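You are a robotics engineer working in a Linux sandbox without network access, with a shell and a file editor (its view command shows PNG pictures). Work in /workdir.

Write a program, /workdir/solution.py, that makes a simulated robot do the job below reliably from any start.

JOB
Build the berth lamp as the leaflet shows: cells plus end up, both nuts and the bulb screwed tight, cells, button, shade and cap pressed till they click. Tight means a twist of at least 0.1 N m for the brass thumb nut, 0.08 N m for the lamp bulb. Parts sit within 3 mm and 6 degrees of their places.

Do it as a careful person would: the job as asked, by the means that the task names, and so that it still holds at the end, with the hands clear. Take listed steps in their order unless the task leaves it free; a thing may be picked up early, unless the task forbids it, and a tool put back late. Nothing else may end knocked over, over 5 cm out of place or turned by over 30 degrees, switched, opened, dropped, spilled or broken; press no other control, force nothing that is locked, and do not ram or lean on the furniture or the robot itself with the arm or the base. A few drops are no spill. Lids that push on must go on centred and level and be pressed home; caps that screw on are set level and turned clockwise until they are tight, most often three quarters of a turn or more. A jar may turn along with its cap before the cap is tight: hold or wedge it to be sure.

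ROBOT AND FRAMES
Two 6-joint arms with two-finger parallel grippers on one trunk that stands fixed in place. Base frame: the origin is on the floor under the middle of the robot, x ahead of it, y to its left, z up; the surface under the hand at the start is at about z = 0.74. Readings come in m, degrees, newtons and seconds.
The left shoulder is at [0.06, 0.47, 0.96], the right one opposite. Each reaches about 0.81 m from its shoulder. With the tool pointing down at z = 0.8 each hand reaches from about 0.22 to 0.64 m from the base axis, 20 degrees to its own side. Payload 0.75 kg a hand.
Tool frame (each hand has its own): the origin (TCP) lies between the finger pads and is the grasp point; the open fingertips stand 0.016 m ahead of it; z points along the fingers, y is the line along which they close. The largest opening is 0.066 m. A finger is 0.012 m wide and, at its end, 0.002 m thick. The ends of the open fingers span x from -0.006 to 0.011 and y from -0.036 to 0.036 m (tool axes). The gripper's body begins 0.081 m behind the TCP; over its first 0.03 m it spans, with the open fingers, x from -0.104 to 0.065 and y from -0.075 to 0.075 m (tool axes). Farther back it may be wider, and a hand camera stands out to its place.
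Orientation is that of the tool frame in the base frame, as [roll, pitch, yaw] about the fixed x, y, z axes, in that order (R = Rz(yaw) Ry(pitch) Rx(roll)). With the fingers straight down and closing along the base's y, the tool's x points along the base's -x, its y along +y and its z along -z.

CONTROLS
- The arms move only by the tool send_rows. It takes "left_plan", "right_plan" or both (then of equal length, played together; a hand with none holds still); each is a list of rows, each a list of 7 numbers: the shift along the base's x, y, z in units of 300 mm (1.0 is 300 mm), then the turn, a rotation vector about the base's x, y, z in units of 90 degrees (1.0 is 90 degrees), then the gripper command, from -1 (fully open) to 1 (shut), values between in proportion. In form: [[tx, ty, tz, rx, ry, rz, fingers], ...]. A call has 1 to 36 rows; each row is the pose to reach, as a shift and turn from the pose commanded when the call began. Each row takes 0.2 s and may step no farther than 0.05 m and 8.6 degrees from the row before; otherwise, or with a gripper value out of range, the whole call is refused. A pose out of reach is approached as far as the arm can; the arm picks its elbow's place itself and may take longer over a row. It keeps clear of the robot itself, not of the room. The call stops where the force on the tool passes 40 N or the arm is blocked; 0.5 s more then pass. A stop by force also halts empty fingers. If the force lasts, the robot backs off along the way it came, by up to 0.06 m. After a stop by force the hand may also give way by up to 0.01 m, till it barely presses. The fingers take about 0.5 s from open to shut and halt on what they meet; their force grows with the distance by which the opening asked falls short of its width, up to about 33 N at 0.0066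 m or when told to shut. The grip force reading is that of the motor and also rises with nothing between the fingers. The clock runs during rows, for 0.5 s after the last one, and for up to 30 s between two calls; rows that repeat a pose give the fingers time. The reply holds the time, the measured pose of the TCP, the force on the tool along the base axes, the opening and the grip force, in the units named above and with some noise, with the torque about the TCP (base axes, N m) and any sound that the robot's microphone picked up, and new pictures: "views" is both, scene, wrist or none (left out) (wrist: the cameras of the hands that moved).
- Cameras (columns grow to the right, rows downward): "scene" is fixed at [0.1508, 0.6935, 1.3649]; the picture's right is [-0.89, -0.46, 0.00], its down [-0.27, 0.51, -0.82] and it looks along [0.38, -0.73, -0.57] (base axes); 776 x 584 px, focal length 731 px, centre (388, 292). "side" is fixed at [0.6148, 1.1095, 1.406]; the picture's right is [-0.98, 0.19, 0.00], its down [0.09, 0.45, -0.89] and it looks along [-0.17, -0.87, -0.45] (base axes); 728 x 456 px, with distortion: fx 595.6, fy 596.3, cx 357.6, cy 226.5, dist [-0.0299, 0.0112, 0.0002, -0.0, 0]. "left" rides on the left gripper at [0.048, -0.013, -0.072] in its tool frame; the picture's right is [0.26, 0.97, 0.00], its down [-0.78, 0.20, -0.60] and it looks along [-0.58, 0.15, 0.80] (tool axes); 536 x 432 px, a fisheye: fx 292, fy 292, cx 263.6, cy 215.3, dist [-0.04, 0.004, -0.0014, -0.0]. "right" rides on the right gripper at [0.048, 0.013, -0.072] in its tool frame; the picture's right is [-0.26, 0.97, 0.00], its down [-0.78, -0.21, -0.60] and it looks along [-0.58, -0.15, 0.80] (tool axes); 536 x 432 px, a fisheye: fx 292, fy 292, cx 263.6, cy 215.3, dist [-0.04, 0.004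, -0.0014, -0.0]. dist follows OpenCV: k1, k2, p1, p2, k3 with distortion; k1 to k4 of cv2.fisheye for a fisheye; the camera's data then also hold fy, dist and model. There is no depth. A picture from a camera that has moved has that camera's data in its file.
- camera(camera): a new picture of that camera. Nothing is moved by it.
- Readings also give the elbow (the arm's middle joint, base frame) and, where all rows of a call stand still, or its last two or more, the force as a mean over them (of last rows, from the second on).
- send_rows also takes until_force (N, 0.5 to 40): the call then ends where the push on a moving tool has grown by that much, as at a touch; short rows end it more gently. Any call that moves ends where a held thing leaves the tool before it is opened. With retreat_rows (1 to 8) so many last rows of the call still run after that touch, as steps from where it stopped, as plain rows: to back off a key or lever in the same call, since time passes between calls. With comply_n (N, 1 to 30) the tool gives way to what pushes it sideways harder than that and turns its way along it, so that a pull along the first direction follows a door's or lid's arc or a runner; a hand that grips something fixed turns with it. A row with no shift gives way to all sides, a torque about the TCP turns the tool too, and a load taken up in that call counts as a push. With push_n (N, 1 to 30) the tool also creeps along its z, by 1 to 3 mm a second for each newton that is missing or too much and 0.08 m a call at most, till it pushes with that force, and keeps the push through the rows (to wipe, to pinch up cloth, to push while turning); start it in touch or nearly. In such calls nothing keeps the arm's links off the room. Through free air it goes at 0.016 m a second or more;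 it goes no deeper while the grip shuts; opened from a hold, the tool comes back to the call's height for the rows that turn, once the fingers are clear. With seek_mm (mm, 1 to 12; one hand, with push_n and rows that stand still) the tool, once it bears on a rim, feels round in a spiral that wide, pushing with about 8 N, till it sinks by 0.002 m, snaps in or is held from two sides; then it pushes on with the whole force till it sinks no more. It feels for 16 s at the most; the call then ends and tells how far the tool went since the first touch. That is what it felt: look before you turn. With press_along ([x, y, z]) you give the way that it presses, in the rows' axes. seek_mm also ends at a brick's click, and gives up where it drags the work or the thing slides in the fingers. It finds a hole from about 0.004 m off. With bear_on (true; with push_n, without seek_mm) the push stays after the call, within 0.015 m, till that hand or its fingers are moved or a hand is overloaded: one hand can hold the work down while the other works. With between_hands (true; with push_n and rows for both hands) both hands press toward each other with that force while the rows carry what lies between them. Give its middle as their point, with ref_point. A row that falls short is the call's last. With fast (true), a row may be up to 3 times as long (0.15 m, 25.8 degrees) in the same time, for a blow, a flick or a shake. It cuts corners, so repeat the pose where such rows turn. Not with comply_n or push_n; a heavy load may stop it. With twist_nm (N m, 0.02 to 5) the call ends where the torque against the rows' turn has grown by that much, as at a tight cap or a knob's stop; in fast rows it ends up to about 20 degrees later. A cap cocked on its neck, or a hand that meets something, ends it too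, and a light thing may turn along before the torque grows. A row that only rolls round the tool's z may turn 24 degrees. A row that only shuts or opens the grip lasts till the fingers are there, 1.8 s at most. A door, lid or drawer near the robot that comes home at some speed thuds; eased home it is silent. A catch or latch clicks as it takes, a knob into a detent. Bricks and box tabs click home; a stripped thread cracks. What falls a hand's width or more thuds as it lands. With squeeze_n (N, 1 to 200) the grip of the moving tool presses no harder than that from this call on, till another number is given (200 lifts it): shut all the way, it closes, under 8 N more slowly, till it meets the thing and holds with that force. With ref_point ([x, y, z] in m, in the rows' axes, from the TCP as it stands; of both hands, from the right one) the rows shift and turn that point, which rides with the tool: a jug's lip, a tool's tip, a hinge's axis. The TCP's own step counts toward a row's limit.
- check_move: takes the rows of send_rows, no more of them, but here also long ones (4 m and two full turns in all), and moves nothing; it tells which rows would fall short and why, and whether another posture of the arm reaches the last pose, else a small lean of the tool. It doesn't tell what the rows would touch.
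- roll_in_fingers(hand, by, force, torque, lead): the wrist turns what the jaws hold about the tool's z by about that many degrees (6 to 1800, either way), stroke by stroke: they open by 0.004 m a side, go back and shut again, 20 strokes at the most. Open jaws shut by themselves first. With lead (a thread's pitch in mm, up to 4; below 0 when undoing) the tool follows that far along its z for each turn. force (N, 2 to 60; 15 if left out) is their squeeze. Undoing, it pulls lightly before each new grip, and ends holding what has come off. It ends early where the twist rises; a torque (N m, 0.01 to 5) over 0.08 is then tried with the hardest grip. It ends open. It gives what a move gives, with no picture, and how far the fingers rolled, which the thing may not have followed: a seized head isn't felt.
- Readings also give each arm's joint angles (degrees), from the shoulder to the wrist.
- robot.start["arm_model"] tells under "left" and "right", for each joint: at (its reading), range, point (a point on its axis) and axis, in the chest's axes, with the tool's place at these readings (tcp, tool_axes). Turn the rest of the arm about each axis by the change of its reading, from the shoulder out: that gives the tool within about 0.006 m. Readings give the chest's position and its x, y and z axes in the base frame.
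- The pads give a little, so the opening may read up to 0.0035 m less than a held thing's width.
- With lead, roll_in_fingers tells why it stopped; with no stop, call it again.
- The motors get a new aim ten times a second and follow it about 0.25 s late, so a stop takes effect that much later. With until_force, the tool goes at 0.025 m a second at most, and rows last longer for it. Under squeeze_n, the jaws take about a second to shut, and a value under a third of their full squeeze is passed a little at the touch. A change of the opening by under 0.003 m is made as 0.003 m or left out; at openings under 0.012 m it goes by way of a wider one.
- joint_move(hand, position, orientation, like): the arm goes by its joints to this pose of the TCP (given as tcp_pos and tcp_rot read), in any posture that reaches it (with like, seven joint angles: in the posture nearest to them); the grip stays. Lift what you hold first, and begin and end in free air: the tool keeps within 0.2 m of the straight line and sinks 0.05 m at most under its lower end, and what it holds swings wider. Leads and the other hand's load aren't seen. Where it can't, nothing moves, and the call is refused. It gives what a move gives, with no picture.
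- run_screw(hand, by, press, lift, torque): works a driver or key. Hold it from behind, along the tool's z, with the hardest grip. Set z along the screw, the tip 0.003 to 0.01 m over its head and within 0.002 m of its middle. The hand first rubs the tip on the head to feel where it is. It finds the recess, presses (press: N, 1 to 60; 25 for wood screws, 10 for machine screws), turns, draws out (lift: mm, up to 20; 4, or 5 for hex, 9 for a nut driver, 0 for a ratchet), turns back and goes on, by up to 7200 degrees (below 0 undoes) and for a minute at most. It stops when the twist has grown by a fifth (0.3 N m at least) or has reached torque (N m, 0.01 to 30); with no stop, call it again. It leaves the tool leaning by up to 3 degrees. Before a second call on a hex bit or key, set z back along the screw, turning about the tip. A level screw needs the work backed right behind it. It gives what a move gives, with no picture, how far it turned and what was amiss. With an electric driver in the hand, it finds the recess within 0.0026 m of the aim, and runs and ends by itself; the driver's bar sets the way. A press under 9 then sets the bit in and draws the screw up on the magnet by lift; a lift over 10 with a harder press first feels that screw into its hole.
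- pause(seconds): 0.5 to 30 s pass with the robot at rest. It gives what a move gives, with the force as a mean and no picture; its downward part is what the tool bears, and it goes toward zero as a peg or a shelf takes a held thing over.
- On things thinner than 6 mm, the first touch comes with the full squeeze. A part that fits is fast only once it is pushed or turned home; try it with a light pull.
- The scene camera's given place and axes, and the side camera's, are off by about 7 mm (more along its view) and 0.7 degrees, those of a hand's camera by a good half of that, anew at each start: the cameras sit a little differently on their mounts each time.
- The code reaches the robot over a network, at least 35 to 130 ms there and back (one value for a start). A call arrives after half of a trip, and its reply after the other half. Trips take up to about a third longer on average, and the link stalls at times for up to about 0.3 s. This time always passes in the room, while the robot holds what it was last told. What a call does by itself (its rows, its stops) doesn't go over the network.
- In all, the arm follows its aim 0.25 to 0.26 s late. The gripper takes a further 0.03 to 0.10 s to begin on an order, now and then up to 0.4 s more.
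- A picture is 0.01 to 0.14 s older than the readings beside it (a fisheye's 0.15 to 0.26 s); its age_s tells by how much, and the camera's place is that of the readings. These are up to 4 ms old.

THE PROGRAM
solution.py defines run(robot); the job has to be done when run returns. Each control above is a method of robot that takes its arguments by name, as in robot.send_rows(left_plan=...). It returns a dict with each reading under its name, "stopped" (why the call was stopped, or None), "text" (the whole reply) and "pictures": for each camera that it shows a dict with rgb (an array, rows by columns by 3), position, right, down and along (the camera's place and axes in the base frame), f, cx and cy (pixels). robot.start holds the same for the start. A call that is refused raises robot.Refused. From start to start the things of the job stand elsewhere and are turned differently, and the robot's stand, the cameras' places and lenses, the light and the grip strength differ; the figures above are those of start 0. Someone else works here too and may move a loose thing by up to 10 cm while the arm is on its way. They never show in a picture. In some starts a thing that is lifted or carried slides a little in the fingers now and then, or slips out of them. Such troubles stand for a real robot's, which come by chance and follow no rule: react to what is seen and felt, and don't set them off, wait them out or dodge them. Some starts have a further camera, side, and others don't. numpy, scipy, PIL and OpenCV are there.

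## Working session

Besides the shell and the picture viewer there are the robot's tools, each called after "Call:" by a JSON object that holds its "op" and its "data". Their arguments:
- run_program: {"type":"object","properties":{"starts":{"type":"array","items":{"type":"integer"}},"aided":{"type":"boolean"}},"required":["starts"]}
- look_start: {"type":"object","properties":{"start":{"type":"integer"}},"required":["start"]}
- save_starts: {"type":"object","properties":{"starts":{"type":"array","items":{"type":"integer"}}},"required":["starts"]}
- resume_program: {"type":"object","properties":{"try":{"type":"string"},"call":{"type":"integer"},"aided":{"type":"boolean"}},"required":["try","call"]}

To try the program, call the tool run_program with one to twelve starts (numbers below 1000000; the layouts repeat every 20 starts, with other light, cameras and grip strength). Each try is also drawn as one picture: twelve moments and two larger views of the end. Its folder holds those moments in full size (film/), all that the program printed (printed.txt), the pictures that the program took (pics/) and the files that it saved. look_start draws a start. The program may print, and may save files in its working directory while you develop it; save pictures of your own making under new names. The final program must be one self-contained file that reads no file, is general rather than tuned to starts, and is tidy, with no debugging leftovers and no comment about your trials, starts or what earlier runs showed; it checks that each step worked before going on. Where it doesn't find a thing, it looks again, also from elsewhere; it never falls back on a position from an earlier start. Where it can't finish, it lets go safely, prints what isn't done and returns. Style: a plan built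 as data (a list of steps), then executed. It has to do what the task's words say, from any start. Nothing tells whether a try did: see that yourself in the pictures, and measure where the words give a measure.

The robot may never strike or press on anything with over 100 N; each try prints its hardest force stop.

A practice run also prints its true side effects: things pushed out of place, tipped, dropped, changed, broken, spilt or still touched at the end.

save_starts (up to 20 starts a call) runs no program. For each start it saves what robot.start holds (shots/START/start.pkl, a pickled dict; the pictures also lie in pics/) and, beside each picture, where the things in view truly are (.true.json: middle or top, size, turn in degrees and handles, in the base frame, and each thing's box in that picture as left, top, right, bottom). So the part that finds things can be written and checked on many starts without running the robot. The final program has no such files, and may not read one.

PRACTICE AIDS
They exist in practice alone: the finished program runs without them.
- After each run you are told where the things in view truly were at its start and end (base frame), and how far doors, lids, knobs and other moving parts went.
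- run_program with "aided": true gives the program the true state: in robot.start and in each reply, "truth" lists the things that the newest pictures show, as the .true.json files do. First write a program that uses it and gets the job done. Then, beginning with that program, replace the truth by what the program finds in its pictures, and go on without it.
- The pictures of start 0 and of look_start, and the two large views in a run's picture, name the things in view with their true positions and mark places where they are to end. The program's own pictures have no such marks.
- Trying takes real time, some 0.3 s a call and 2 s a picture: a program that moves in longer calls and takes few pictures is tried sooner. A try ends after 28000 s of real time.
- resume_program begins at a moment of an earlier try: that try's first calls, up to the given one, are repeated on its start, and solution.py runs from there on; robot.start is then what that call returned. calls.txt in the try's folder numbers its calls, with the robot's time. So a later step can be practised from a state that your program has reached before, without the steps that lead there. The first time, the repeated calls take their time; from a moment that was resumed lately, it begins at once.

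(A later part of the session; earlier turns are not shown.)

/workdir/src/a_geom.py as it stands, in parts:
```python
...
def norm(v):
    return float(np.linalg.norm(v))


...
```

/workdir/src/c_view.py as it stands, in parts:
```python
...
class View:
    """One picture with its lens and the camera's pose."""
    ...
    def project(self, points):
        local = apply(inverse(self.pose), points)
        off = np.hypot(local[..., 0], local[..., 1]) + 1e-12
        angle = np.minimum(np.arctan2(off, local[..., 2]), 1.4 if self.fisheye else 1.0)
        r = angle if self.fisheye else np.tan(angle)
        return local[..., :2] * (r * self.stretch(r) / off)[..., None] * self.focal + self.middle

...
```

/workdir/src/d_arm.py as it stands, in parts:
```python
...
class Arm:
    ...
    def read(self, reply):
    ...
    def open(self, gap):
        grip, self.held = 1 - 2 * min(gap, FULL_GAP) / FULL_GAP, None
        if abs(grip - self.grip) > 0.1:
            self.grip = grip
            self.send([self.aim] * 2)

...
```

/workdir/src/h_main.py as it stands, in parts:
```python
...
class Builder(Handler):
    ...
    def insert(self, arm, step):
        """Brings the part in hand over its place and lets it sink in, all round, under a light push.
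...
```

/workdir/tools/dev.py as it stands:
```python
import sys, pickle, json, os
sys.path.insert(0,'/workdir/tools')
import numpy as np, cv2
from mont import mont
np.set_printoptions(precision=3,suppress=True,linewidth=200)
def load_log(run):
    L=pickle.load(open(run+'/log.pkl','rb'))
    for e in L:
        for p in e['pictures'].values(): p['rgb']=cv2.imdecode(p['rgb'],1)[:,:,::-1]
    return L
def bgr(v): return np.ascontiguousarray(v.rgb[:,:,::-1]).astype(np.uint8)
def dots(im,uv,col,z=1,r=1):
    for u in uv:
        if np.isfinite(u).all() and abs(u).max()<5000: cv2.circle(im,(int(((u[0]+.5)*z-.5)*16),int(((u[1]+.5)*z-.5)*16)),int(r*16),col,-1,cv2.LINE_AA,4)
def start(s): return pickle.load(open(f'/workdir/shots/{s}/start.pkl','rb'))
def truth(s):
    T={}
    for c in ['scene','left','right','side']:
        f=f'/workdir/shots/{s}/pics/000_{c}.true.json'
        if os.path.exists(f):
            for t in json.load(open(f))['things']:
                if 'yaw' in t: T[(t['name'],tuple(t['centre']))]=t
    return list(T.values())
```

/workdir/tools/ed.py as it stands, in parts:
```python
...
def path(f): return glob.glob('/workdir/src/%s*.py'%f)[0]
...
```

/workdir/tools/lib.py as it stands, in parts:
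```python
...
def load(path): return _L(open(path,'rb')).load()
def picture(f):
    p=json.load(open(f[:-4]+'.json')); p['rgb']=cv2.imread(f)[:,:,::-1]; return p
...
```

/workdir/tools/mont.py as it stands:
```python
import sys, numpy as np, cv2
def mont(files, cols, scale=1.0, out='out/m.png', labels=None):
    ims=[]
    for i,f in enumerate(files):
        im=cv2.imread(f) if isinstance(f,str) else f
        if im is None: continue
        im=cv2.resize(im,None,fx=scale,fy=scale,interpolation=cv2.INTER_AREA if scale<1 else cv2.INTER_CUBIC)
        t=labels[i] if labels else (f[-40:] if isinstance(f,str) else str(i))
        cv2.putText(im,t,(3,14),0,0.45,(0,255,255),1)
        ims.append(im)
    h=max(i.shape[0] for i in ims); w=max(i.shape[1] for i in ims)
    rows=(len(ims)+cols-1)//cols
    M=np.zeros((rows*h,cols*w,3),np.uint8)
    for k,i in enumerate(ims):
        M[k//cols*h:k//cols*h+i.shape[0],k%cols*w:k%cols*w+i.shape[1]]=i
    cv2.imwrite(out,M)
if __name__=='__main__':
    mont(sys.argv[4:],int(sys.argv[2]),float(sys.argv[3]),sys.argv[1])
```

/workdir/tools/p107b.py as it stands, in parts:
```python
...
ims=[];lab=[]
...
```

Call:
{"op": "run_program", "data": {"starts": [112,113,114,115,116,117,118,119,120,121,122,123]}}

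```text
start 112: the program ran to its end; ended at 1771 s after 1096 calls; force stops 0; side effects: none; picture: runs/035_start112/film.png
truly, at the start (base frame, m): contact plate middle [0.593, 0.19, 0.76], turned -78.0 degrees; green cell middle [0.444, 0.284, 0.759], turned -32.0 degrees; green cell middle [0.473, 0.19, 0.78], turned -90.0 degrees; green cell middle [0.482, 0.114, 0.759], turned 15.0 degrees; brass thumb nut middle [0.457, 0.362, 0.749], turned -170.0 degrees; brass thumb nut middle [0.614, 0.32, 0.761], turned 175.0 degrees; lamp bulb middle [0.571, -0.238, 0.764], turned -52.0 degrees; dimmer button middle [0.512, -0.122, 0.76], turned 162.0 degrees; lamp shade middle [0.598, -0.12, 0.815], turned -90.0 degrees; shade cap middle [0.399, -0.088, 0.75], turned -88.0 degrees; lamp foot middle [0.533, 0.03, 0.789], turned -90.0 degrees; lamp parts board middle [0.553, 0.03, 0.753], turned -90.0 degrees
truly, at the end (base frame, m): contact plate middle [0.328, 0.016, 0.808], turned -90.0 degrees; green cell middle [0.302, 0.017, 0.774], turned -75.0 degrees; green cell middle [0.354, 0.017, 0.773], turned -60.0 degrees; green cell middle [0.328, 0.017, 0.773], turned 72.0 degrees; brass thumb nut middle [0.328, 0.057, 0.814], turned 164.0 degrees; brass thumb nut middle [0.329, -0.023, 0.814], turned -171.0 degrees; lamp bulb middle [0.328, 0.016, 0.831], turned 78.0 degrees; dimmer button middle [0.251, 0.016, 0.766], turned -156.0 degrees; lamp shade middle [0.328, 0.017, 0.821], turned -123.0 degrees; shade cap middle [0.328, 0.017, 0.885], turned -141.0 degrees
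The lamp is built.

start 113: the program ran to its end; ended at 1721 s after 1002 calls; force stops 0; side effects: none; picture: runs/035_start113/film.png
truly, at the start (base frame, m): contact plate middle [0.593, 0.19, 0.76], turned -78.0 degrees; green cell middle [0.492, 0.358, 0.747], turned 0.0 degrees; green cell middle [0.436, 0.141, 0.759], turned 145.0 degrees; green cell middle [0.409, 0.104, 0.753], turned -117.0 degrees; brass thumb nut middle [0.394, 0.334, 0.749], turned -43.0 degrees; brass thumb nut middle [0.641, 0.295, 0.761], turned -120.0 degrees; lamp bulb middle [0.387, -0.118, 0.753], turned -47.0 degrees; dimmer button middle [0.455, -0.221, 0.76], turned -75.0 degrees; lamp shade middle [0.626, -0.19, 0.815], turned 174.0 degrees; shade cap middle [0.473, -0.311, 0.75], turned -116.0 degrees; lamp foot middle [0.533, 0.03, 0.789], turned -90.0 degrees; lamp parts board middle [0.553, 0.03, 0.753], turned -90.0 degrees
truly, at the end (base frame, m): contact plate middle [0.311, 0.021, 0.808], turned -102.0 degrees; green cell middle [0.285, 0.027, 0.773], turned -88.0 degrees; green cell middle [0.31, 0.021, 0.773], turned 78.0 degrees; green cell middle [0.336, 0.016, 0.773], turned -149.0 degrees; brass thumb nut middle [0.319, 0.061, 0.814], turned 92.0 degrees; brass thumb nut middle [0.302, -0.018, 0.814], turned 142.0 degrees; lamp bulb middle [0.311, 0.021, 0.831], turned -104.0 degrees; dimmer button middle [0.235, 0.038, 0.766], turned 124.0 degrees; lamp shade middle [0.31, 0.021, 0.821], turned 134.0 degrees; shade cap middle [0.31, 0.021, 0.885], turned -107.0 degrees
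The lamp is built.

start 114: the program ran to its end; ended at 1621 s after 966 calls; force stops 0; side effects: none; picture: runs/035_start114/film.png
truly, at the start (base frame, m): contact plate middle [0.593, 0.19, 0.76], turned -78.0 degrees; green cell middle [0.48, 0.269, 0.759], turned -66.0 degrees; green cell middle [0.473, 0.19, 0.78], turned -90.0 degrees; green cell middle [0.389, 0.104, 0.747], turned 78.0 degrees; brass thumb nut middle [0.356, 0.285, 0.749], turned -170.0 degrees; brass thumb nut middle [0.619, 0.303, 0.761], turned -94.0 degrees; lamp bulb middle [0.371, -0.033, 0.752], turned 81.0 degrees; dimmer button middle [0.521, -0.3, 0.748], turned 38.0 degrees; lamp shade middle [0.559, -0.166, 0.815], turned 76.0 degrees; shade cap middle [0.398, -0.2, 0.75], turned 4.0 degrees; lamp foot middle [0.533, 0.03, 0.789], turned -90.0 degrees; lamp parts board middle [0.553, 0.03, 0.753], turned -90.0 degrees
truly, at the end (base frame, m): contact plate middle [0.329, 0.027, 0.808], turned -95.0 degrees; green cell middle [0.302, 0.031, 0.773], turned 106.0 degrees; green cell middle [0.328, 0.028, 0.773], turned -58.0 degrees; brass thumb nut middle [0.332, 0.068, 0.814], turned -58.0 degrees; brass thumb nut middle [0.324, -0.012, 0.814], turned -43.0 degrees; lamp bulb middle [0.329, 0.027, 0.831], turned -76.0 degrees; dimmer button middle [0.252, 0.036, 0.766], turned 177.0 degrees; lamp shade middle [0.328, 0.028, 0.821], turned 71.0 degrees; shade cap middle [0.328, 0.028, 0.885], turned -67.0 degrees
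The lamp is built.

start 115: the program ran to its end; ended at 1894 s after 1090 calls; force stops 0; side effects: none; picture: runs/035_start115/film.png
truly, at the start (base frame, m): contact plate middle [0.643, 0.14, 0.76], turned -78.0 degrees; green cell middle [0.52, 0.268, 0.759], turned -2.0 degrees; green cell middle [0.523, 0.14, 0.78], turned -90.0 degrees; green cell middle [0.438, -0.011, 0.747], turned 16.0 degrees; brass thumb nut middle [0.539, 0.212, 0.761], turned -33.0 degrees; brass thumb nut middle [0.61, 0.228, 0.761], turned -83.0 degrees; lamp bulb middle [0.625, -0.301, 0.765], turned -72.0 degrees; dimmer button middle [0.529, -0.366, 0.748], turned 23.0 degrees; lamp shade middle [0.66, -0.185, 0.815], turned 178.0 degrees; shade cap middle [0.444, -0.101, 0.75], turned -93.0 degrees; lamp foot middle [0.583, -0.02, 0.789], turned -90.0 degrees; lamp parts board middle [0.603, -0.02, 0.753], turned -90.0 degrees
truly, at the end (base frame, m): contact plate middle [0.327, 0.014, 0.808], turned -93.0 degrees; green cell middle [0.301, 0.016, 0.773], turned 117.0 degrees; green cell middle [0.353, 0.014, 0.773], turned 130.0 degrees; green cell middle [0.327, 0.015, 0.773], turned 76.0 degrees; brass thumb nut middle [0.329, 0.055, 0.814], turned -1.0 degrees; brass thumb nut middle [0.325, -0.025, 0.814], turned -5.0 degrees; lamp bulb middle [0.327, 0.014, 0.831], turned 92.0 degrees; dimmer button middle [0.25, 0.019, 0.766], turned -80.0 degrees; lamp shade middle [0.327, 0.015, 0.821], turned 85.0 degrees; shade cap middle [0.327, 0.015, 0.885], turned -171.0 degrees
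The lamp is built.

start 116: the program ran to its end; ended at 1898 s after 1172 calls; force stops 0; side effects: none; picture: runs/035_start116/film.png
truly, at the start (base frame, m): contact plate middle [0.593, 0.19, 0.76], turned -78.0 degrees; green cell middle [0.496, 0.352, 0.753], turned 127.0 degrees; green cell middle [0.473, 0.19, 0.78], turned -90.0 degrees; green cell middle [0.507, 0.13, 0.759], turned -70.0 degrees; brass thumb nut middle [0.457, 0.326, 0.761], turned -51.0 degrees; brass thumb nut middle [0.695, 0.371, 0.749], turned -134.0 degrees; lamp bulb middle [0.487, -0.186, 0.765], turned 92.0 degrees; dimmer button middle [0.395, -0.177, 0.748], turned -128.0 degrees; lamp shade middle [0.617, -0.152, 0.815], turned -78.0 degrees; shade cap middle [0.506, -0.313, 0.75], turned 26.0 degrees; lamp foot middle [0.533, 0.03, 0.789], turned -90.0 degrees; lamp parts board middle [0.553, 0.03, 0.753], turned -90.0 degrees
truly, at the end (base frame, m): contact plate middle [0.344, 0.006, 0.808], turned -85.0 degrees; green cell middle [0.318, 0.005, 0.773], turned 93.0 degrees; green cell middle [0.344, 0.007, 0.773], turned -123.0 degrees; green cell middle [0.37, 0.009, 0.773], turned 123.0 degrees; brass thumb nut middle [0.34, 0.047, 0.814], turned -177.0 degrees; lamp bulb middle [0.344, 0.006, 0.831], turned -116.0 degrees; dimmer button middle [0.267, 0.001, 0.766], turned 145.0 degrees; lamp shade middle [0.344, 0.007, 0.821], turned -116.0 degrees; shade cap middle [0.344, 0.007, 0.885], turned -159.0 degrees; red t-shirt middle [0.677, 0.487, 0.783], its own corners (two of the hem, then the upper outer ends) [[0.77, 0.496, 0.743], [0.666, 0.468, 0.742], [0.756, 0.617, 0.752], [0.747, 0.428, 0.741]], the middle of its top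 edge [0.566, 0.52, 0.745], 12% lying open
While fitting the right nut: the thumb nut slipped out of the fingers.
The lamp is built.

start 117: the program ran to its end; ended at 1542 s after 945 calls; force stops 0; side effects: none; picture: runs/035_start117/film.png
truly, at the start (base frame, m): contact plate middle [0.593, 0.19, 0.76], turned -78.0 degrees; green cell middle [0.494, 0.243, 0.759], turned 0.0 degrees; green cell middle [0.473, 0.19, 0.78], turned -90.0 degrees; green cell middle [0.441, 0.144, 0.759], turned 19.0 degrees; brass thumb nut middle [0.41, 0.325, 0.752], turned 179.0 degrees; brass thumb nut middle [0.665, 0.249, 0.761], turned -41.0 degrees; lamp bulb middle [0.389, -0.222, 0.752], turned 2.0 degrees; dimmer button middle [0.386, -0.087, 0.748], turned -101.0 degrees; lamp shade middle [0.622, -0.14, 0.815], turned 86.0 degrees; shade cap middle [0.563, -0.3, 0.75], turned -38.0 degrees; lamp foot middle [0.533, 0.03, 0.789], turned -90.0 degrees; lamp parts board middle [0.553, 0.03, 0.753], turned -90.0 degrees
truly, at the end (base frame, m): contact plate middle [0.334, 0.022, 0.808], turned -91.0 degrees; green cell middle [0.307, 0.023, 0.773], turned 77.0 degrees; green cell middle [0.359, 0.022, 0.773], turned 142.0 degrees; green cell middle [0.333, 0.023, 0.773], turned 41.0 degrees; brass thumb nut middle [0.333, 0.063, 0.814], turned -97.0 degrees; brass thumb nut middle [0.332, -0.017, 0.814], turned -9.0 degrees; lamp bulb middle [0.334, 0.022, 0.831], turned 90.0 degrees; dimmer button middle [0.256, 0.024, 0.766], turned 68.0 degrees; lamp shade middle [0.333, 0.023, 0.821], turned 40.0 degrees; shade cap middle [0.333, 0.023, 0.885], turned -43.0 degrees
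The lamp is built.

start 118: the program ran to its end; ended at 1715 s after 1015 calls; force stops 0; side effects: none; picture: runs/035_start118/film.png
truly, at the start (base frame, m): contact plate middle [0.593, 0.19, 0.76], turned -78.0 degrees; green cell middle [0.517, 0.236, 0.759], turned -60.0 degrees; green cell middle [0.473, 0.19, 0.78], turned -90.0 degrees; green cell middle [0.496, 0.143, 0.759], turned -7.0 degrees; brass thumb nut middle [0.523, 0.313, 0.761], turned -67.0 degrees; brass thumb nut middle [0.625, 0.318, 0.761], turned -40.0 degrees; lamp bulb middle [0.408, -0.085, 0.753], turned -175.0 degrees; dimmer button middle [0.377, -0.033, 0.748], turned 175.0 degrees; lamp shade middle [0.572, -0.118, 0.815], turned -169.0 degrees; shade cap middle [0.464, -0.283, 0.758], turned 69.0 degrees; lamp foot middle [0.533, 0.03, 0.789], turned -90.0 degrees; lamp parts board middle [0.553, 0.03, 0.753], turned -90.0 degrees
truly, at the end (base frame, m): contact plate middle [0.335, 0.024, 0.808], turned -97.0 degrees; green cell middle [0.309, 0.028, 0.774], turned -116.0 degrees; green cell middle [0.361, 0.021, 0.774], turned 146.0 degrees; green cell middle [0.335, 0.024, 0.773], turned -84.0 degrees; brass thumb nut middle [0.34, 0.064, 0.814], turned -19.0 degrees; brass thumb nut middle [0.33, -0.015, 0.814], turned -62.0 degrees; lamp bulb middle [0.335, 0.024, 0.831], turned 85.0 degrees; dimmer button middle [0.259, 0.034, 0.766], turned -28.0 degrees; lamp shade middle [0.335, 0.024, 0.821], turned -94.0 degrees; shade cap middle [0.335, 0.024, 0.885], turned -132.0 degrees
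The lamp is built.

start 119: the program ran to its end; ended at 1769 s after 1070 calls; force stops 0; side effects: none; picture: runs/035_start119/film.png
truly, at the start (base frame, m): contact plate middle [0.593, 0.19, 0.76], turned -78.0 degrees; green cell middle [0.479, 0.311, 0.759], turned -99.0 degrees; green cell middle [0.45, 0.284, 0.759], turned 5.0 degrees; green cell middle [0.384, 0.212, 0.747], turned -83.0 degrees; brass thumb nut middle [0.525, 0.351, 0.749], turned -175.0 degrees; brass thumb nut middle [0.738, 0.313, 0.749], turned -15.0 degrees; lamp bulb middle [0.462, -0.319, 0.752], turned -43.0 degrees; dimmer button middle [0.409, -0.285, 0.748], turned 162.0 degrees; lamp shade middle [0.621, -0.128, 0.815], turned 100.0 degrees; shade cap middle [0.388, -0.053, 0.75], turned 162.0 degrees; lamp foot middle [0.533, 0.03, 0.789], turned -90.0 degrees; lamp parts board middle [0.553, 0.03, 0.753], turned -90.0 degrees; red t-shirt middle [0.676, 0.487, 0.784], its own corners (two of the hem, then the upper outer ends) [[0.77, 0.496, 0.743], [0.666, 0.468, 0.742], [0.757, 0.616, 0.752], [0.745, 0.428, 0.741]], the middle of its top edge [0.566, 0.52, 0.745], 12% lying open
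truly, at the end (base frame, m): contact plate middle [0.325, 0.026, 0.808], turned -90.0 degrees; green cell middle [0.299, 0.026, 0.773], turned 81.0 degrees; green cell middle [0.325, 0.026, 0.774], turned 93.0 degrees; green cell middle [0.351, 0.026, 0.773], turned 29.0 degrees; brass thumb nut middle [0.325, 0.066, 0.814], turned 179.0 degrees; lamp bulb middle [0.325, 0.026, 0.831], turned 99.0 degrees; dimmer button middle [0.248, 0.027, 0.766], turned -113.0 degrees; lamp shade middle [0.325, 0.026, 0.821], turned 105.0 degrees; shade cap middle [0.325, 0.026, 0.885], turned 49.0 degrees
The lamp is built.

start 120: the program ran to its end; ended at 1667 s after 1056 calls; force stops 0; side effects: none; picture: runs/035_start120/film.png
truly, at the start (base frame, m): contact plate middle [0.593, 0.14, 0.76], turned -78.0 degrees; green cell middle [0.498, 0.324, 0.747], turned -95.0 degrees; green cell middle [0.473, 0.14, 0.78], turned -90.0 degrees; green cell middle [0.375, 0.057, 0.747], turned 47.0 degrees; brass thumb nut middle [0.436, 0.301, 0.749], turned 21.0 degrees; brass thumb nut middle [0.56, 0.246, 0.761], turned -124.0 degrees; lamp bulb middle [0.416, -0.329, 0.752], turned 140.0 degrees; dimmer button middle [0.415, -0.153, 0.748], turned 69.0 degrees; lamp shade middle [0.598, -0.17, 0.815], turned -90.0 degrees; shade cap middle [0.44, -0.256, 0.762], turned 103.0 degrees; lamp foot middle [0.533, -0.02, 0.789], turned -90.0 degrees; lamp parts board middle [0.553, -0.02, 0.753], turned -90.0 degrees
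truly, at the end (base frame, m): contact plate middle [0.333, 0.017, 0.808], turned -93.0 degrees; green cell middle [0.306, 0.02, 0.773], turned 114.0 degrees; green cell middle [0.358, 0.017, 0.773], turned -119.0 degrees; green cell middle [0.332, 0.018, 0.773], turned -103.0 degrees; brass thumb nut middle [0.334, 0.058, 0.814], turned 152.0 degrees; brass thumb nut middle [0.33, -0.022, 0.814], turned 151.0 degrees; lamp bulb middle [0.333, 0.017, 0.831], turned -144.0 degrees; dimmer button middle [0.255, 0.023, 0.766], turned -114.0 degrees; lamp shade middle [0.332, 0.018, 0.821], turned -126.0 degrees; shade cap middle [0.332, 0.018, 0.885], turned 41.0 degrees
The lamp is built.

start 121: the program ran to its end; ended at 1717 s after 1019 calls; force stops 0; side effects: none; picture: runs/035_start121/film.png
truly, at the start (base frame, m): contact plate middle [0.593, 0.19, 0.76], turned -78.0 degrees; green cell middle [0.526, 0.288, 0.759], turned -2.0 degrees; green cell middle [0.473, 0.19, 0.78], turned -90.0 degrees; green cell middle [0.411, 0.092, 0.747], turned -158.0 degrees; brass thumb nut middle [0.454, 0.366, 0.749], turned 154.0 degrees; brass thumb nut middle [0.659, 0.306, 0.761], turned -163.0 degrees; lamp bulb middle [0.45, -0.225, 0.764], turned 133.0 degrees; dimmer button middle [0.394, -0.165, 0.748], turned 81.0 degrees; lamp shade middle [0.598, -0.12, 0.815], turned -90.0 degrees; shade cap middle [0.463, -0.302, 0.75], turned 94.0 degrees; lamp foot middle [0.533, 0.03, 0.789], turned -90.0 degrees; lamp parts board middle [0.553, 0.03, 0.753], turned -90.0 degrees
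truly, at the end (base frame, m): contact plate middle [0.324, 0.018, 0.808], turned -94.0 degrees; green cell middle [0.297, 0.021, 0.773], turned 71.0 degrees; green cell middle [0.323, 0.019, 0.773], turned -15.0 degrees; green cell middle [0.349, 0.017, 0.773], turned 124.0 degrees; brass thumb nut middle [0.326, 0.059, 0.814], turned -13.0 degrees; brass thumb nut middle [0.321, -0.021, 0.814], turned -163.0 degrees; lamp bulb middle [0.324, 0.018, 0.831], turned 109.0 degrees; dimmer button middle [0.247, 0.024, 0.766], turned -109.0 degrees; lamp shade middle [0.323, 0.019, 0.821], turned -127.0 degrees; shade cap middle [0.323, 0.019, 0.885], turned 24.0 degrees
The lamp is built.

start 122: the program ran to its end; ended at 1851 s after 1052 calls; force stops 0; side effects: none; picture: runs/035_start122/film.png
truly, at the start (base frame, m): contact plate middle [0.593, 0.19, 0.76], turned -78.0 degrees; green cell middle [0.48, 0.398, 0.747], turned -57.0 degrees; green cell middle [0.41, 0.185, 0.747], turned 3.0 degrees; green cell middle [0.396, 0.139, 0.747], turned -52.0 degrees; brass thumb nut middle [0.474, 0.297, 0.761], turned -70.0 degrees; brass thumb nut middle [0.571, 0.315, 0.761], turned -29.0 degrees; lamp bulb middle [0.545, -0.315, 0.752], turned -8.0 degrees; dimmer button middle [0.39, -0.205, 0.748], turned -179.0 degrees; lamp shade middle [0.598, -0.12, 0.815], turned -90.0 degrees; shade cap middle [0.434, -0.113, 0.762], turned 62.0 degrees; lamp foot middle [0.533, 0.03, 0.789], turned -90.0 degrees; lamp parts board middle [0.553, 0.03, 0.753], turned -90.0 degrees; red t-shirt middle [0.676, 0.488, 0.784], its own corners (two of the hem, then the upper outer ends) [[0.77, 0.496, 0.743], [0.665, 0.469, 0.742], [0.756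, 0.617, 0.752], [0.745, 0.428, 0.741]], the middle of its top edge [0.565, 0.52, 0.745], 12% lying open
truly, at the end (base frame, m): contact plate middle [0.325, 0.019, 0.808], turned -93.0 degrees; green cell middle [0.299, 0.021, 0.773], turned 165.0 degrees; green cell middle [0.325, 0.02, 0.773], turned 110.0 degrees; green cell middle [0.351, 0.018, 0.773], turned 87.0 degrees; brass thumb nut middle [0.328, 0.06, 0.814], turned -170.0 degrees; brass thumb nut middle [0.323, -0.02, 0.814], turned 129.0 degrees; lamp bulb middle [0.325, 0.019, 0.831], turned 66.0 degrees; dimmer button middle [0.249, 0.024, 0.766], turned 78.0 degrees; lamp shade middle [0.325, 0.02, 0.821], turned -103.0 degrees; shade cap middle [0.325, 0.02, 0.885], turned 143.0 degrees
While fitting the middle cell: the hand met something above the cell.
While fitting the button: the hand met something above the button.
While fitting the shade: the hand met something above the lamp shade.
The lamp is built.

start 123: the program ran to its end; ended at 1706 s after 1021 calls; force stops 0; side effects: none; picture: runs/035_start123/film.png
truly, at the start (base frame, m): contact plate middle [0.593, 0.14, 0.76], turned -78.0 degrees; green cell middle [0.489, 0.31, 0.747], turned 8.0 degrees; green cell middle [0.473, 0.14, 0.78], turned -90.0 degrees; green cell middle [0.4, 0.017, 0.747], turned -93.0 degrees; brass thumb nut middle [0.439, 0.267, 0.761], turned -37.0 degrees; brass thumb nut middle [0.617, 0.255, 0.761], turned 55.0 degrees; lamp bulb middle [0.574, -0.299, 0.764], turned -58.0 degrees; dimmer button middle [0.52, -0.374, 0.748], turned 57.0 degrees; lamp shade middle [0.635, -0.186, 0.815], turned 179.0 degrees; shade cap middle [0.465, -0.332, 0.759], turned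 96.0 degrees; lamp foot middle [0.533, -0.02, 0.789], turned -90.0 degrees; lamp parts board middle [0.553, -0.02, 0.753], turned -90.0 degrees
truly, at the end (base frame, m): contact plate middle [0.337, 0.023, 0.808], turned -92.0 degrees; green cell middle [0.31, 0.024, 0.773], turned 95.0 degrees; green cell middle [0.362, 0.023, 0.773], turned -134.0 degrees; green cell middle [0.336, 0.023, 0.773], turned -102.0 degrees; brass thumb nut middle [0.337, 0.063, 0.814], turned -16.0 degrees; brass thumb nut middle [0.335, -0.017, 0.814], turned 121.0 degrees; lamp bulb middle [0.337, 0.023, 0.831], turned 61.0 degrees; dimmer button middle [0.259, 0.025, 0.766], turned -134.0 degrees; lamp shade middle [0.336, 0.023, 0.821], turned 154.0 degrees; shade cap middle [0.336, 0.023, 0.885], turned -158.0 degrees; red tape gun middle [0.457, 0.719, 0.769], turned 10.0 degrees; red t-shirt middle [0.676, 0.437, 0.784], its own corners (two of the hem, then the upper outer ends) [[0.77, 0.446, 0.743], [0.666, 0.418, 0.742], [0.757, 0.566, 0.752], [0.745, 0.378, 0.741]], the middle of its top edge [0.566, 0.47, 0.745], 12% lying open
The lamp is built.
```

```bash
cd /workdir && cp solution.py out/solution_035.py && cp -r src out/src_bak_035 && ls runs/035_start114 runs/035_start114/film && head -30 runs/035_start114/calls.txt | cut -c1-220 && ls runs/035_start114/pics | grep png | tr '\n' ' '
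```

```text
runs/035_start114:
calls.txt
film
film.png
pics
printed.txt
solution.py

runs/035_start114/film:
00_0s.png
01_42s.png
02_107s.png
03_177s.png
04_274s.png
05_377s.png
06_577s.png
07_791s.png
08_976s.png
09_1140s.png
10_1408s.png
11_1621s.png
1 0.1 s camera
2 1.2 s joint_move
3 6.7 s send_rows
4 7.5 s joint_move
5 11.3 s send_rows
6 12.8 s send_rows
7 12.9 s camera
8 14.2 s send_rows
9 14.3 s camera
10 15.8 s send_rows
11 16.0 s camera
12 17.5 s send_rows
13 17.6 s camera
14 21.8 s send_rows
15 21.9 s camera
16 30.4 s send_rows
17 35.1 s send_rows
18 35.2 s camera
19 41.7 s send_rows
20 46.0 s send_rows
21 46.1 s camera
22 51.4 s send_rows
23 56.5 s send_rows
24 56.6 s camera
25 62.1 s send_rows
26 67.6 s send_rows
27 67.7 s camera
28 71.1 s send_rows
29 71.2 s camera
30 83.2 s send_rows
000_left.png 000_right.png 000_scene.png 000_side.png 001_scene.png 009_left.png 011_left.png 013_right.png 015_right.png 018_left.png 022_right.png 026_left.png 031_right.png 036_left.png 038_left.png 042_left.png 050_left.png 053_left.png 064_right.png 068_right.png 076_right.png 080_right.png 092_left.png 094_left.png 1001_right.png 1003_right.png 1010_right.png 1018_right.png 119_left.png 123_left.png 126_left.png 134_left.png 136_left.png 138_left.png 146_left.png 151_left.png 163_left.png 166_left.png 174_left.png 176_left.png 178_left.png 184_left.png 191_left.png 201_left.png 204_left.png 212_left.png 215_left.png 225_left.png 229_left.png 236_left.png 238_left.png 241_left.png 244_left.png 254_left.png 264_left.png 267_left.png 275_left.png 277_left.png 279_left.png 280_left.png 286_left.png 291_left.png 294_left.png 297_left.png 305_left.png 307_left.png 316_left.png 320_left.png 329_left.png 331_left.png 333_left.png 334_left.png 340_left.png 359_left.png 384_left.png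 406_left.png 439_left.png 465_left.png 496_left.png 519_left.png 537_left.png 540_left.png 549_left.png 551_left.png 561_left.png 564_left.png 572_left.png 574_left.png 576_left.png 578_left.png 585_left.png 604_left.png 629_left.png 656_left.png 684_left.png 710_left.png 736_left.png 757_left.png 776_right.png 779_right.png 787_right.png 789_right.png 791_right.png 792_right.png 798_right.png 817_right.png 841_right.png 866_right.png 883_right.png 886_right.png 893_right.png 897_right.png 899_right.png 906_right.png 915_right.png 920_right.png 924_right.png 939_right.png 942_right.png 950_right.png 954_right.png 955_left.png 957_right.png 958_left.png 959_right.png 960_left.png 963_right.png 964_left.png 970_right.png 974_right.png 988_right.png 992_right.png 999_right.png 
```

View /workdir/runs/035_start116/film.png

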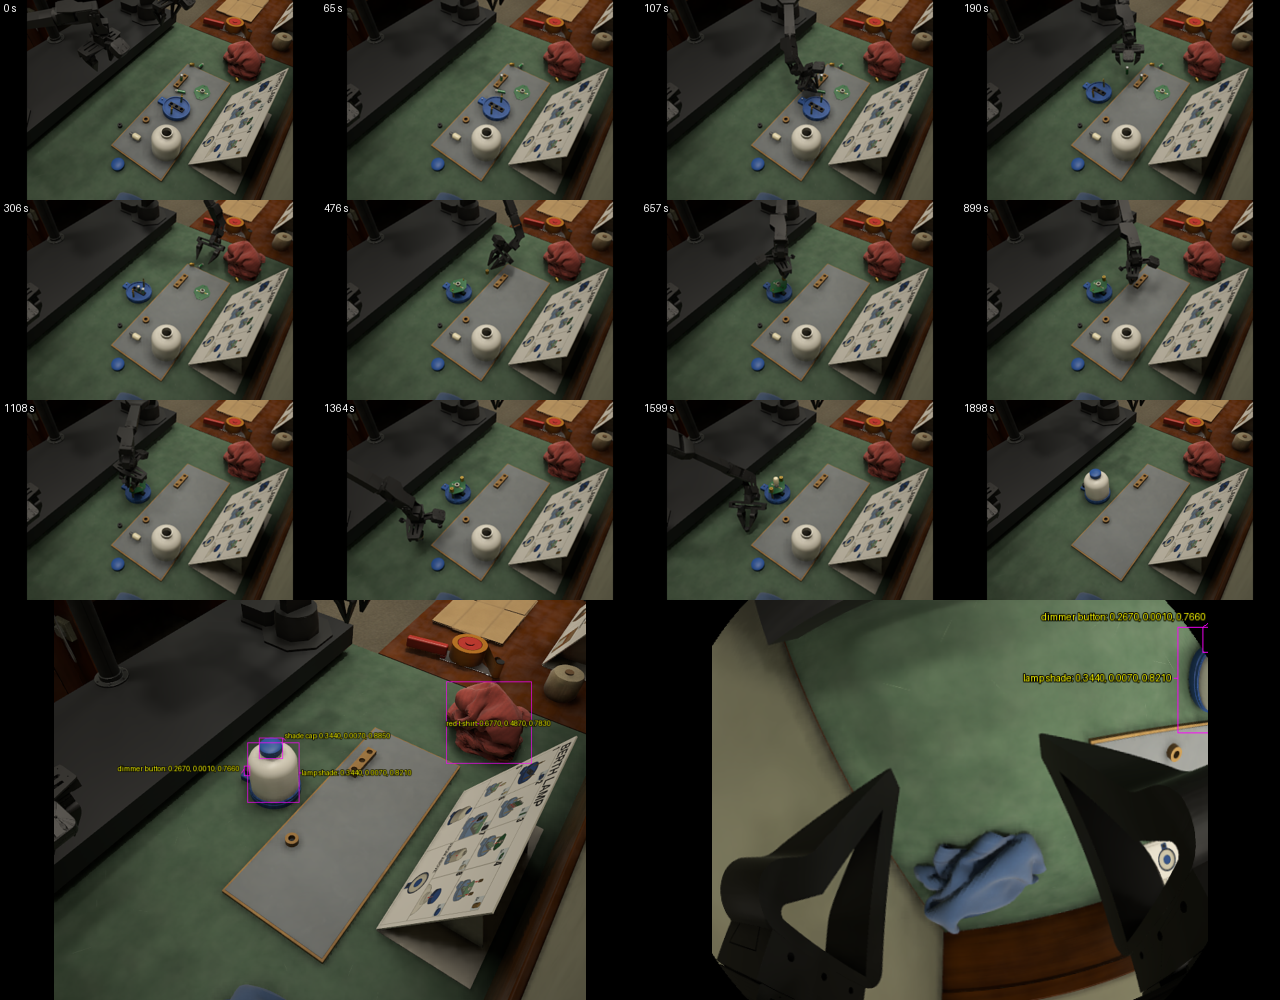

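```bash
cd /workdir && export OPENBLAS_NUM_THREADS=1 && cat > tools/verify.py <<'E'
# close-ups of the cells (last picture at the lamp before the plate is fetched) and of the nuts (other hand's view at the shade)
exec(open('/workdir/tools/lib.py').read())
what=sys.argv[1]; ims=[];lab=[]
for run in sys.argv[2:]:
    fs=sorted((f for f in glob.glob(run+'/pics/*.png') if f.endswith(('left.png','right.png')) and not os.path.basename(f).startswith('000')),key=lambda f:int(os.path.basename(f).split('_')[0]))
    P=[json.load(open(f[:-4]+'.json')) for f in fs]
    pos=np.array([p['position'] for p in P]); al=np.array([p['along'] for p in P])
    aim=pos+al*((0.78-pos[:,2])/al[:,2])[:,None]
    at=(np.linalg.norm(pos[:,:2]-[0.33,0.02],axis=1)<0.085)&(pos[:,2]<0.95)
    blocks=[];k=0
    while k<len(fs):
        if at[k]:
            j=k
            while j+1<len(fs) and at[j+1]: j+=1
            blocks.append((k,j)); k=j
        k+=1
    if what=='cells':
        first=next(k for k in range(12,len(fs)) if at[max(k-3,0):k].any() and not at[k] and norm(aim[k,:2]-[0.6,0.17])<0.075 and sum(b[1]<k for b in blocks)>=3)
        k=max(j for _,j in blocks if j<first)
    else:
        k=max(k for k in range(len(fs)) if fs[k].endswith('left.png'))
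        while fs[k-2].endswith('left.png'): k-=2
    v=View(picture(fs[k])); c=v.project(np.array([0.33,0.02,0.8])).astype(int); r=125 if what=='cells' else 100
    im=cv2.copyMakeBorder(cv2.imread(fs[k]),200,200,200,200,cv2.BORDER_CONSTANT)[c[1]+200-r:c[1]+200+r,c[0]+200-r:c[0]+200+r]
    im=(255*(im/255.)**0.7).astype(np.uint8)
    ims.append(cv2.resize(im,(390,390),interpolation=cv2.INTER_CUBIC)); lab.append(run.split('start')[-1]+' '+os.path.basename(fs[k]))
mont(ims,4,1.0,f'out/{what}.png',lab)
E
python tools/verify.py cells runs/035_start1*; python tools/verify.py nuts runs/035_start1*
```

```text
(no output)
```

View /workdir/out/cells.png

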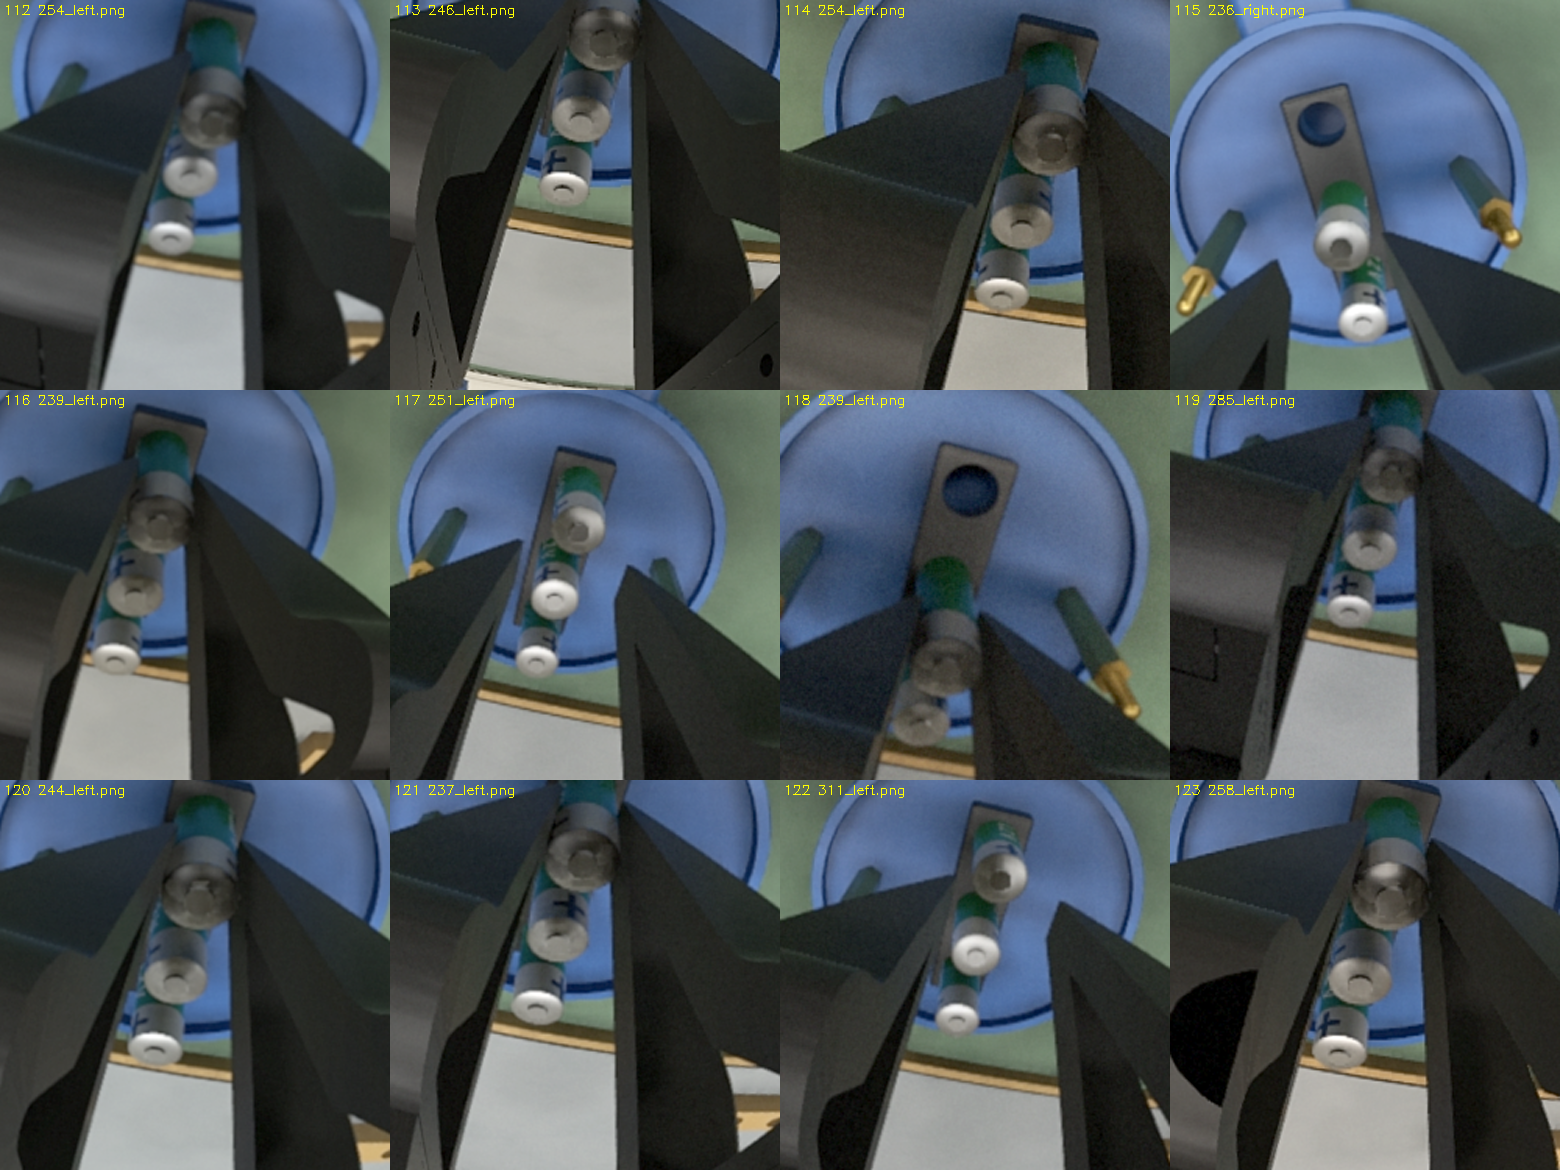

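View /workdir/out/nuts.png

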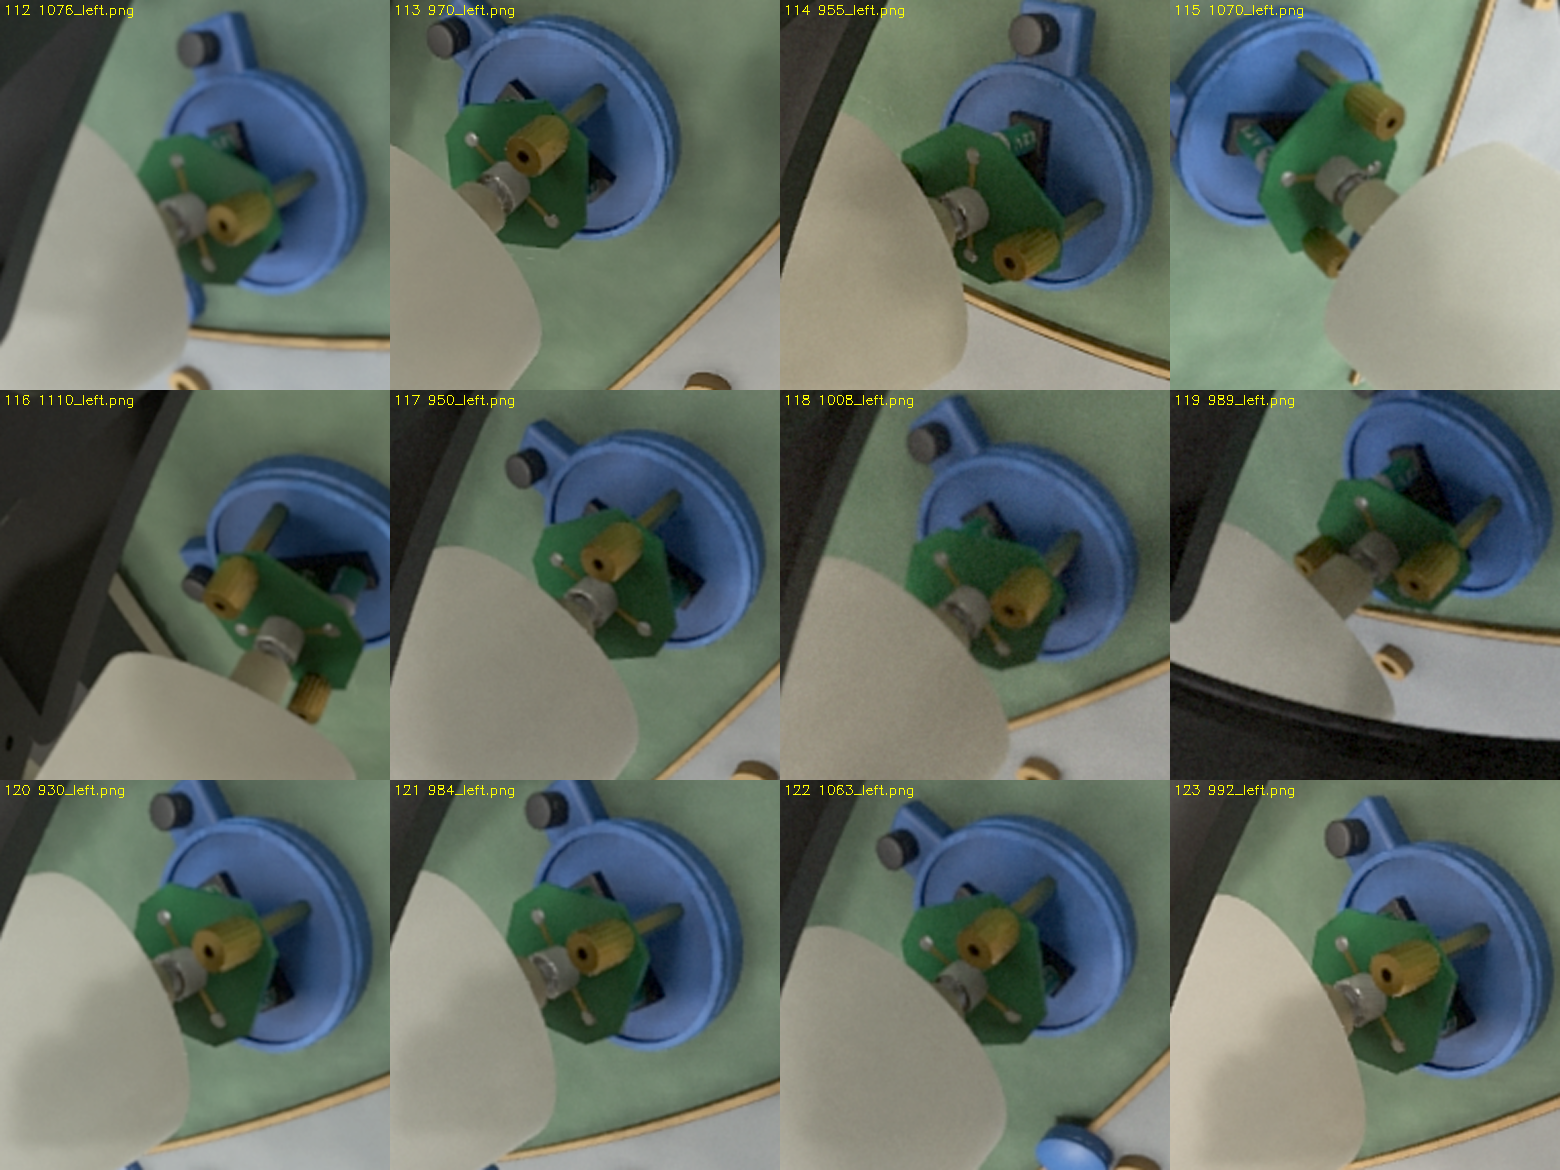

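```bash
cd /workdir && python - <<'E'
import sys; sys.path.insert(0,'tools')
import cv2, numpy as np, glob, os
from mont import mont
ims=[];lab=[]
for s,n0 in ((115,236),(118,239)):
    fs=sorted(glob.glob(f'runs/035_start{s}/pics/*.png'),key=lambda f:int(os.path.basename(f).split('_')[0]))
    fs=[f for f in fs if int(os.path.basename(f).split('_')[0])>n0][:18]
    for f in fs:
        ims.append((255*(cv2.imread(f)[:330,130:430]/255.)**0.7).astype(np.uint8)); lab.append(f'{s} '+os.path.basename(f)[:-4])
mont(ims,9,0.62,'out/m.png',lab)
E
```

```text
(no output)
```

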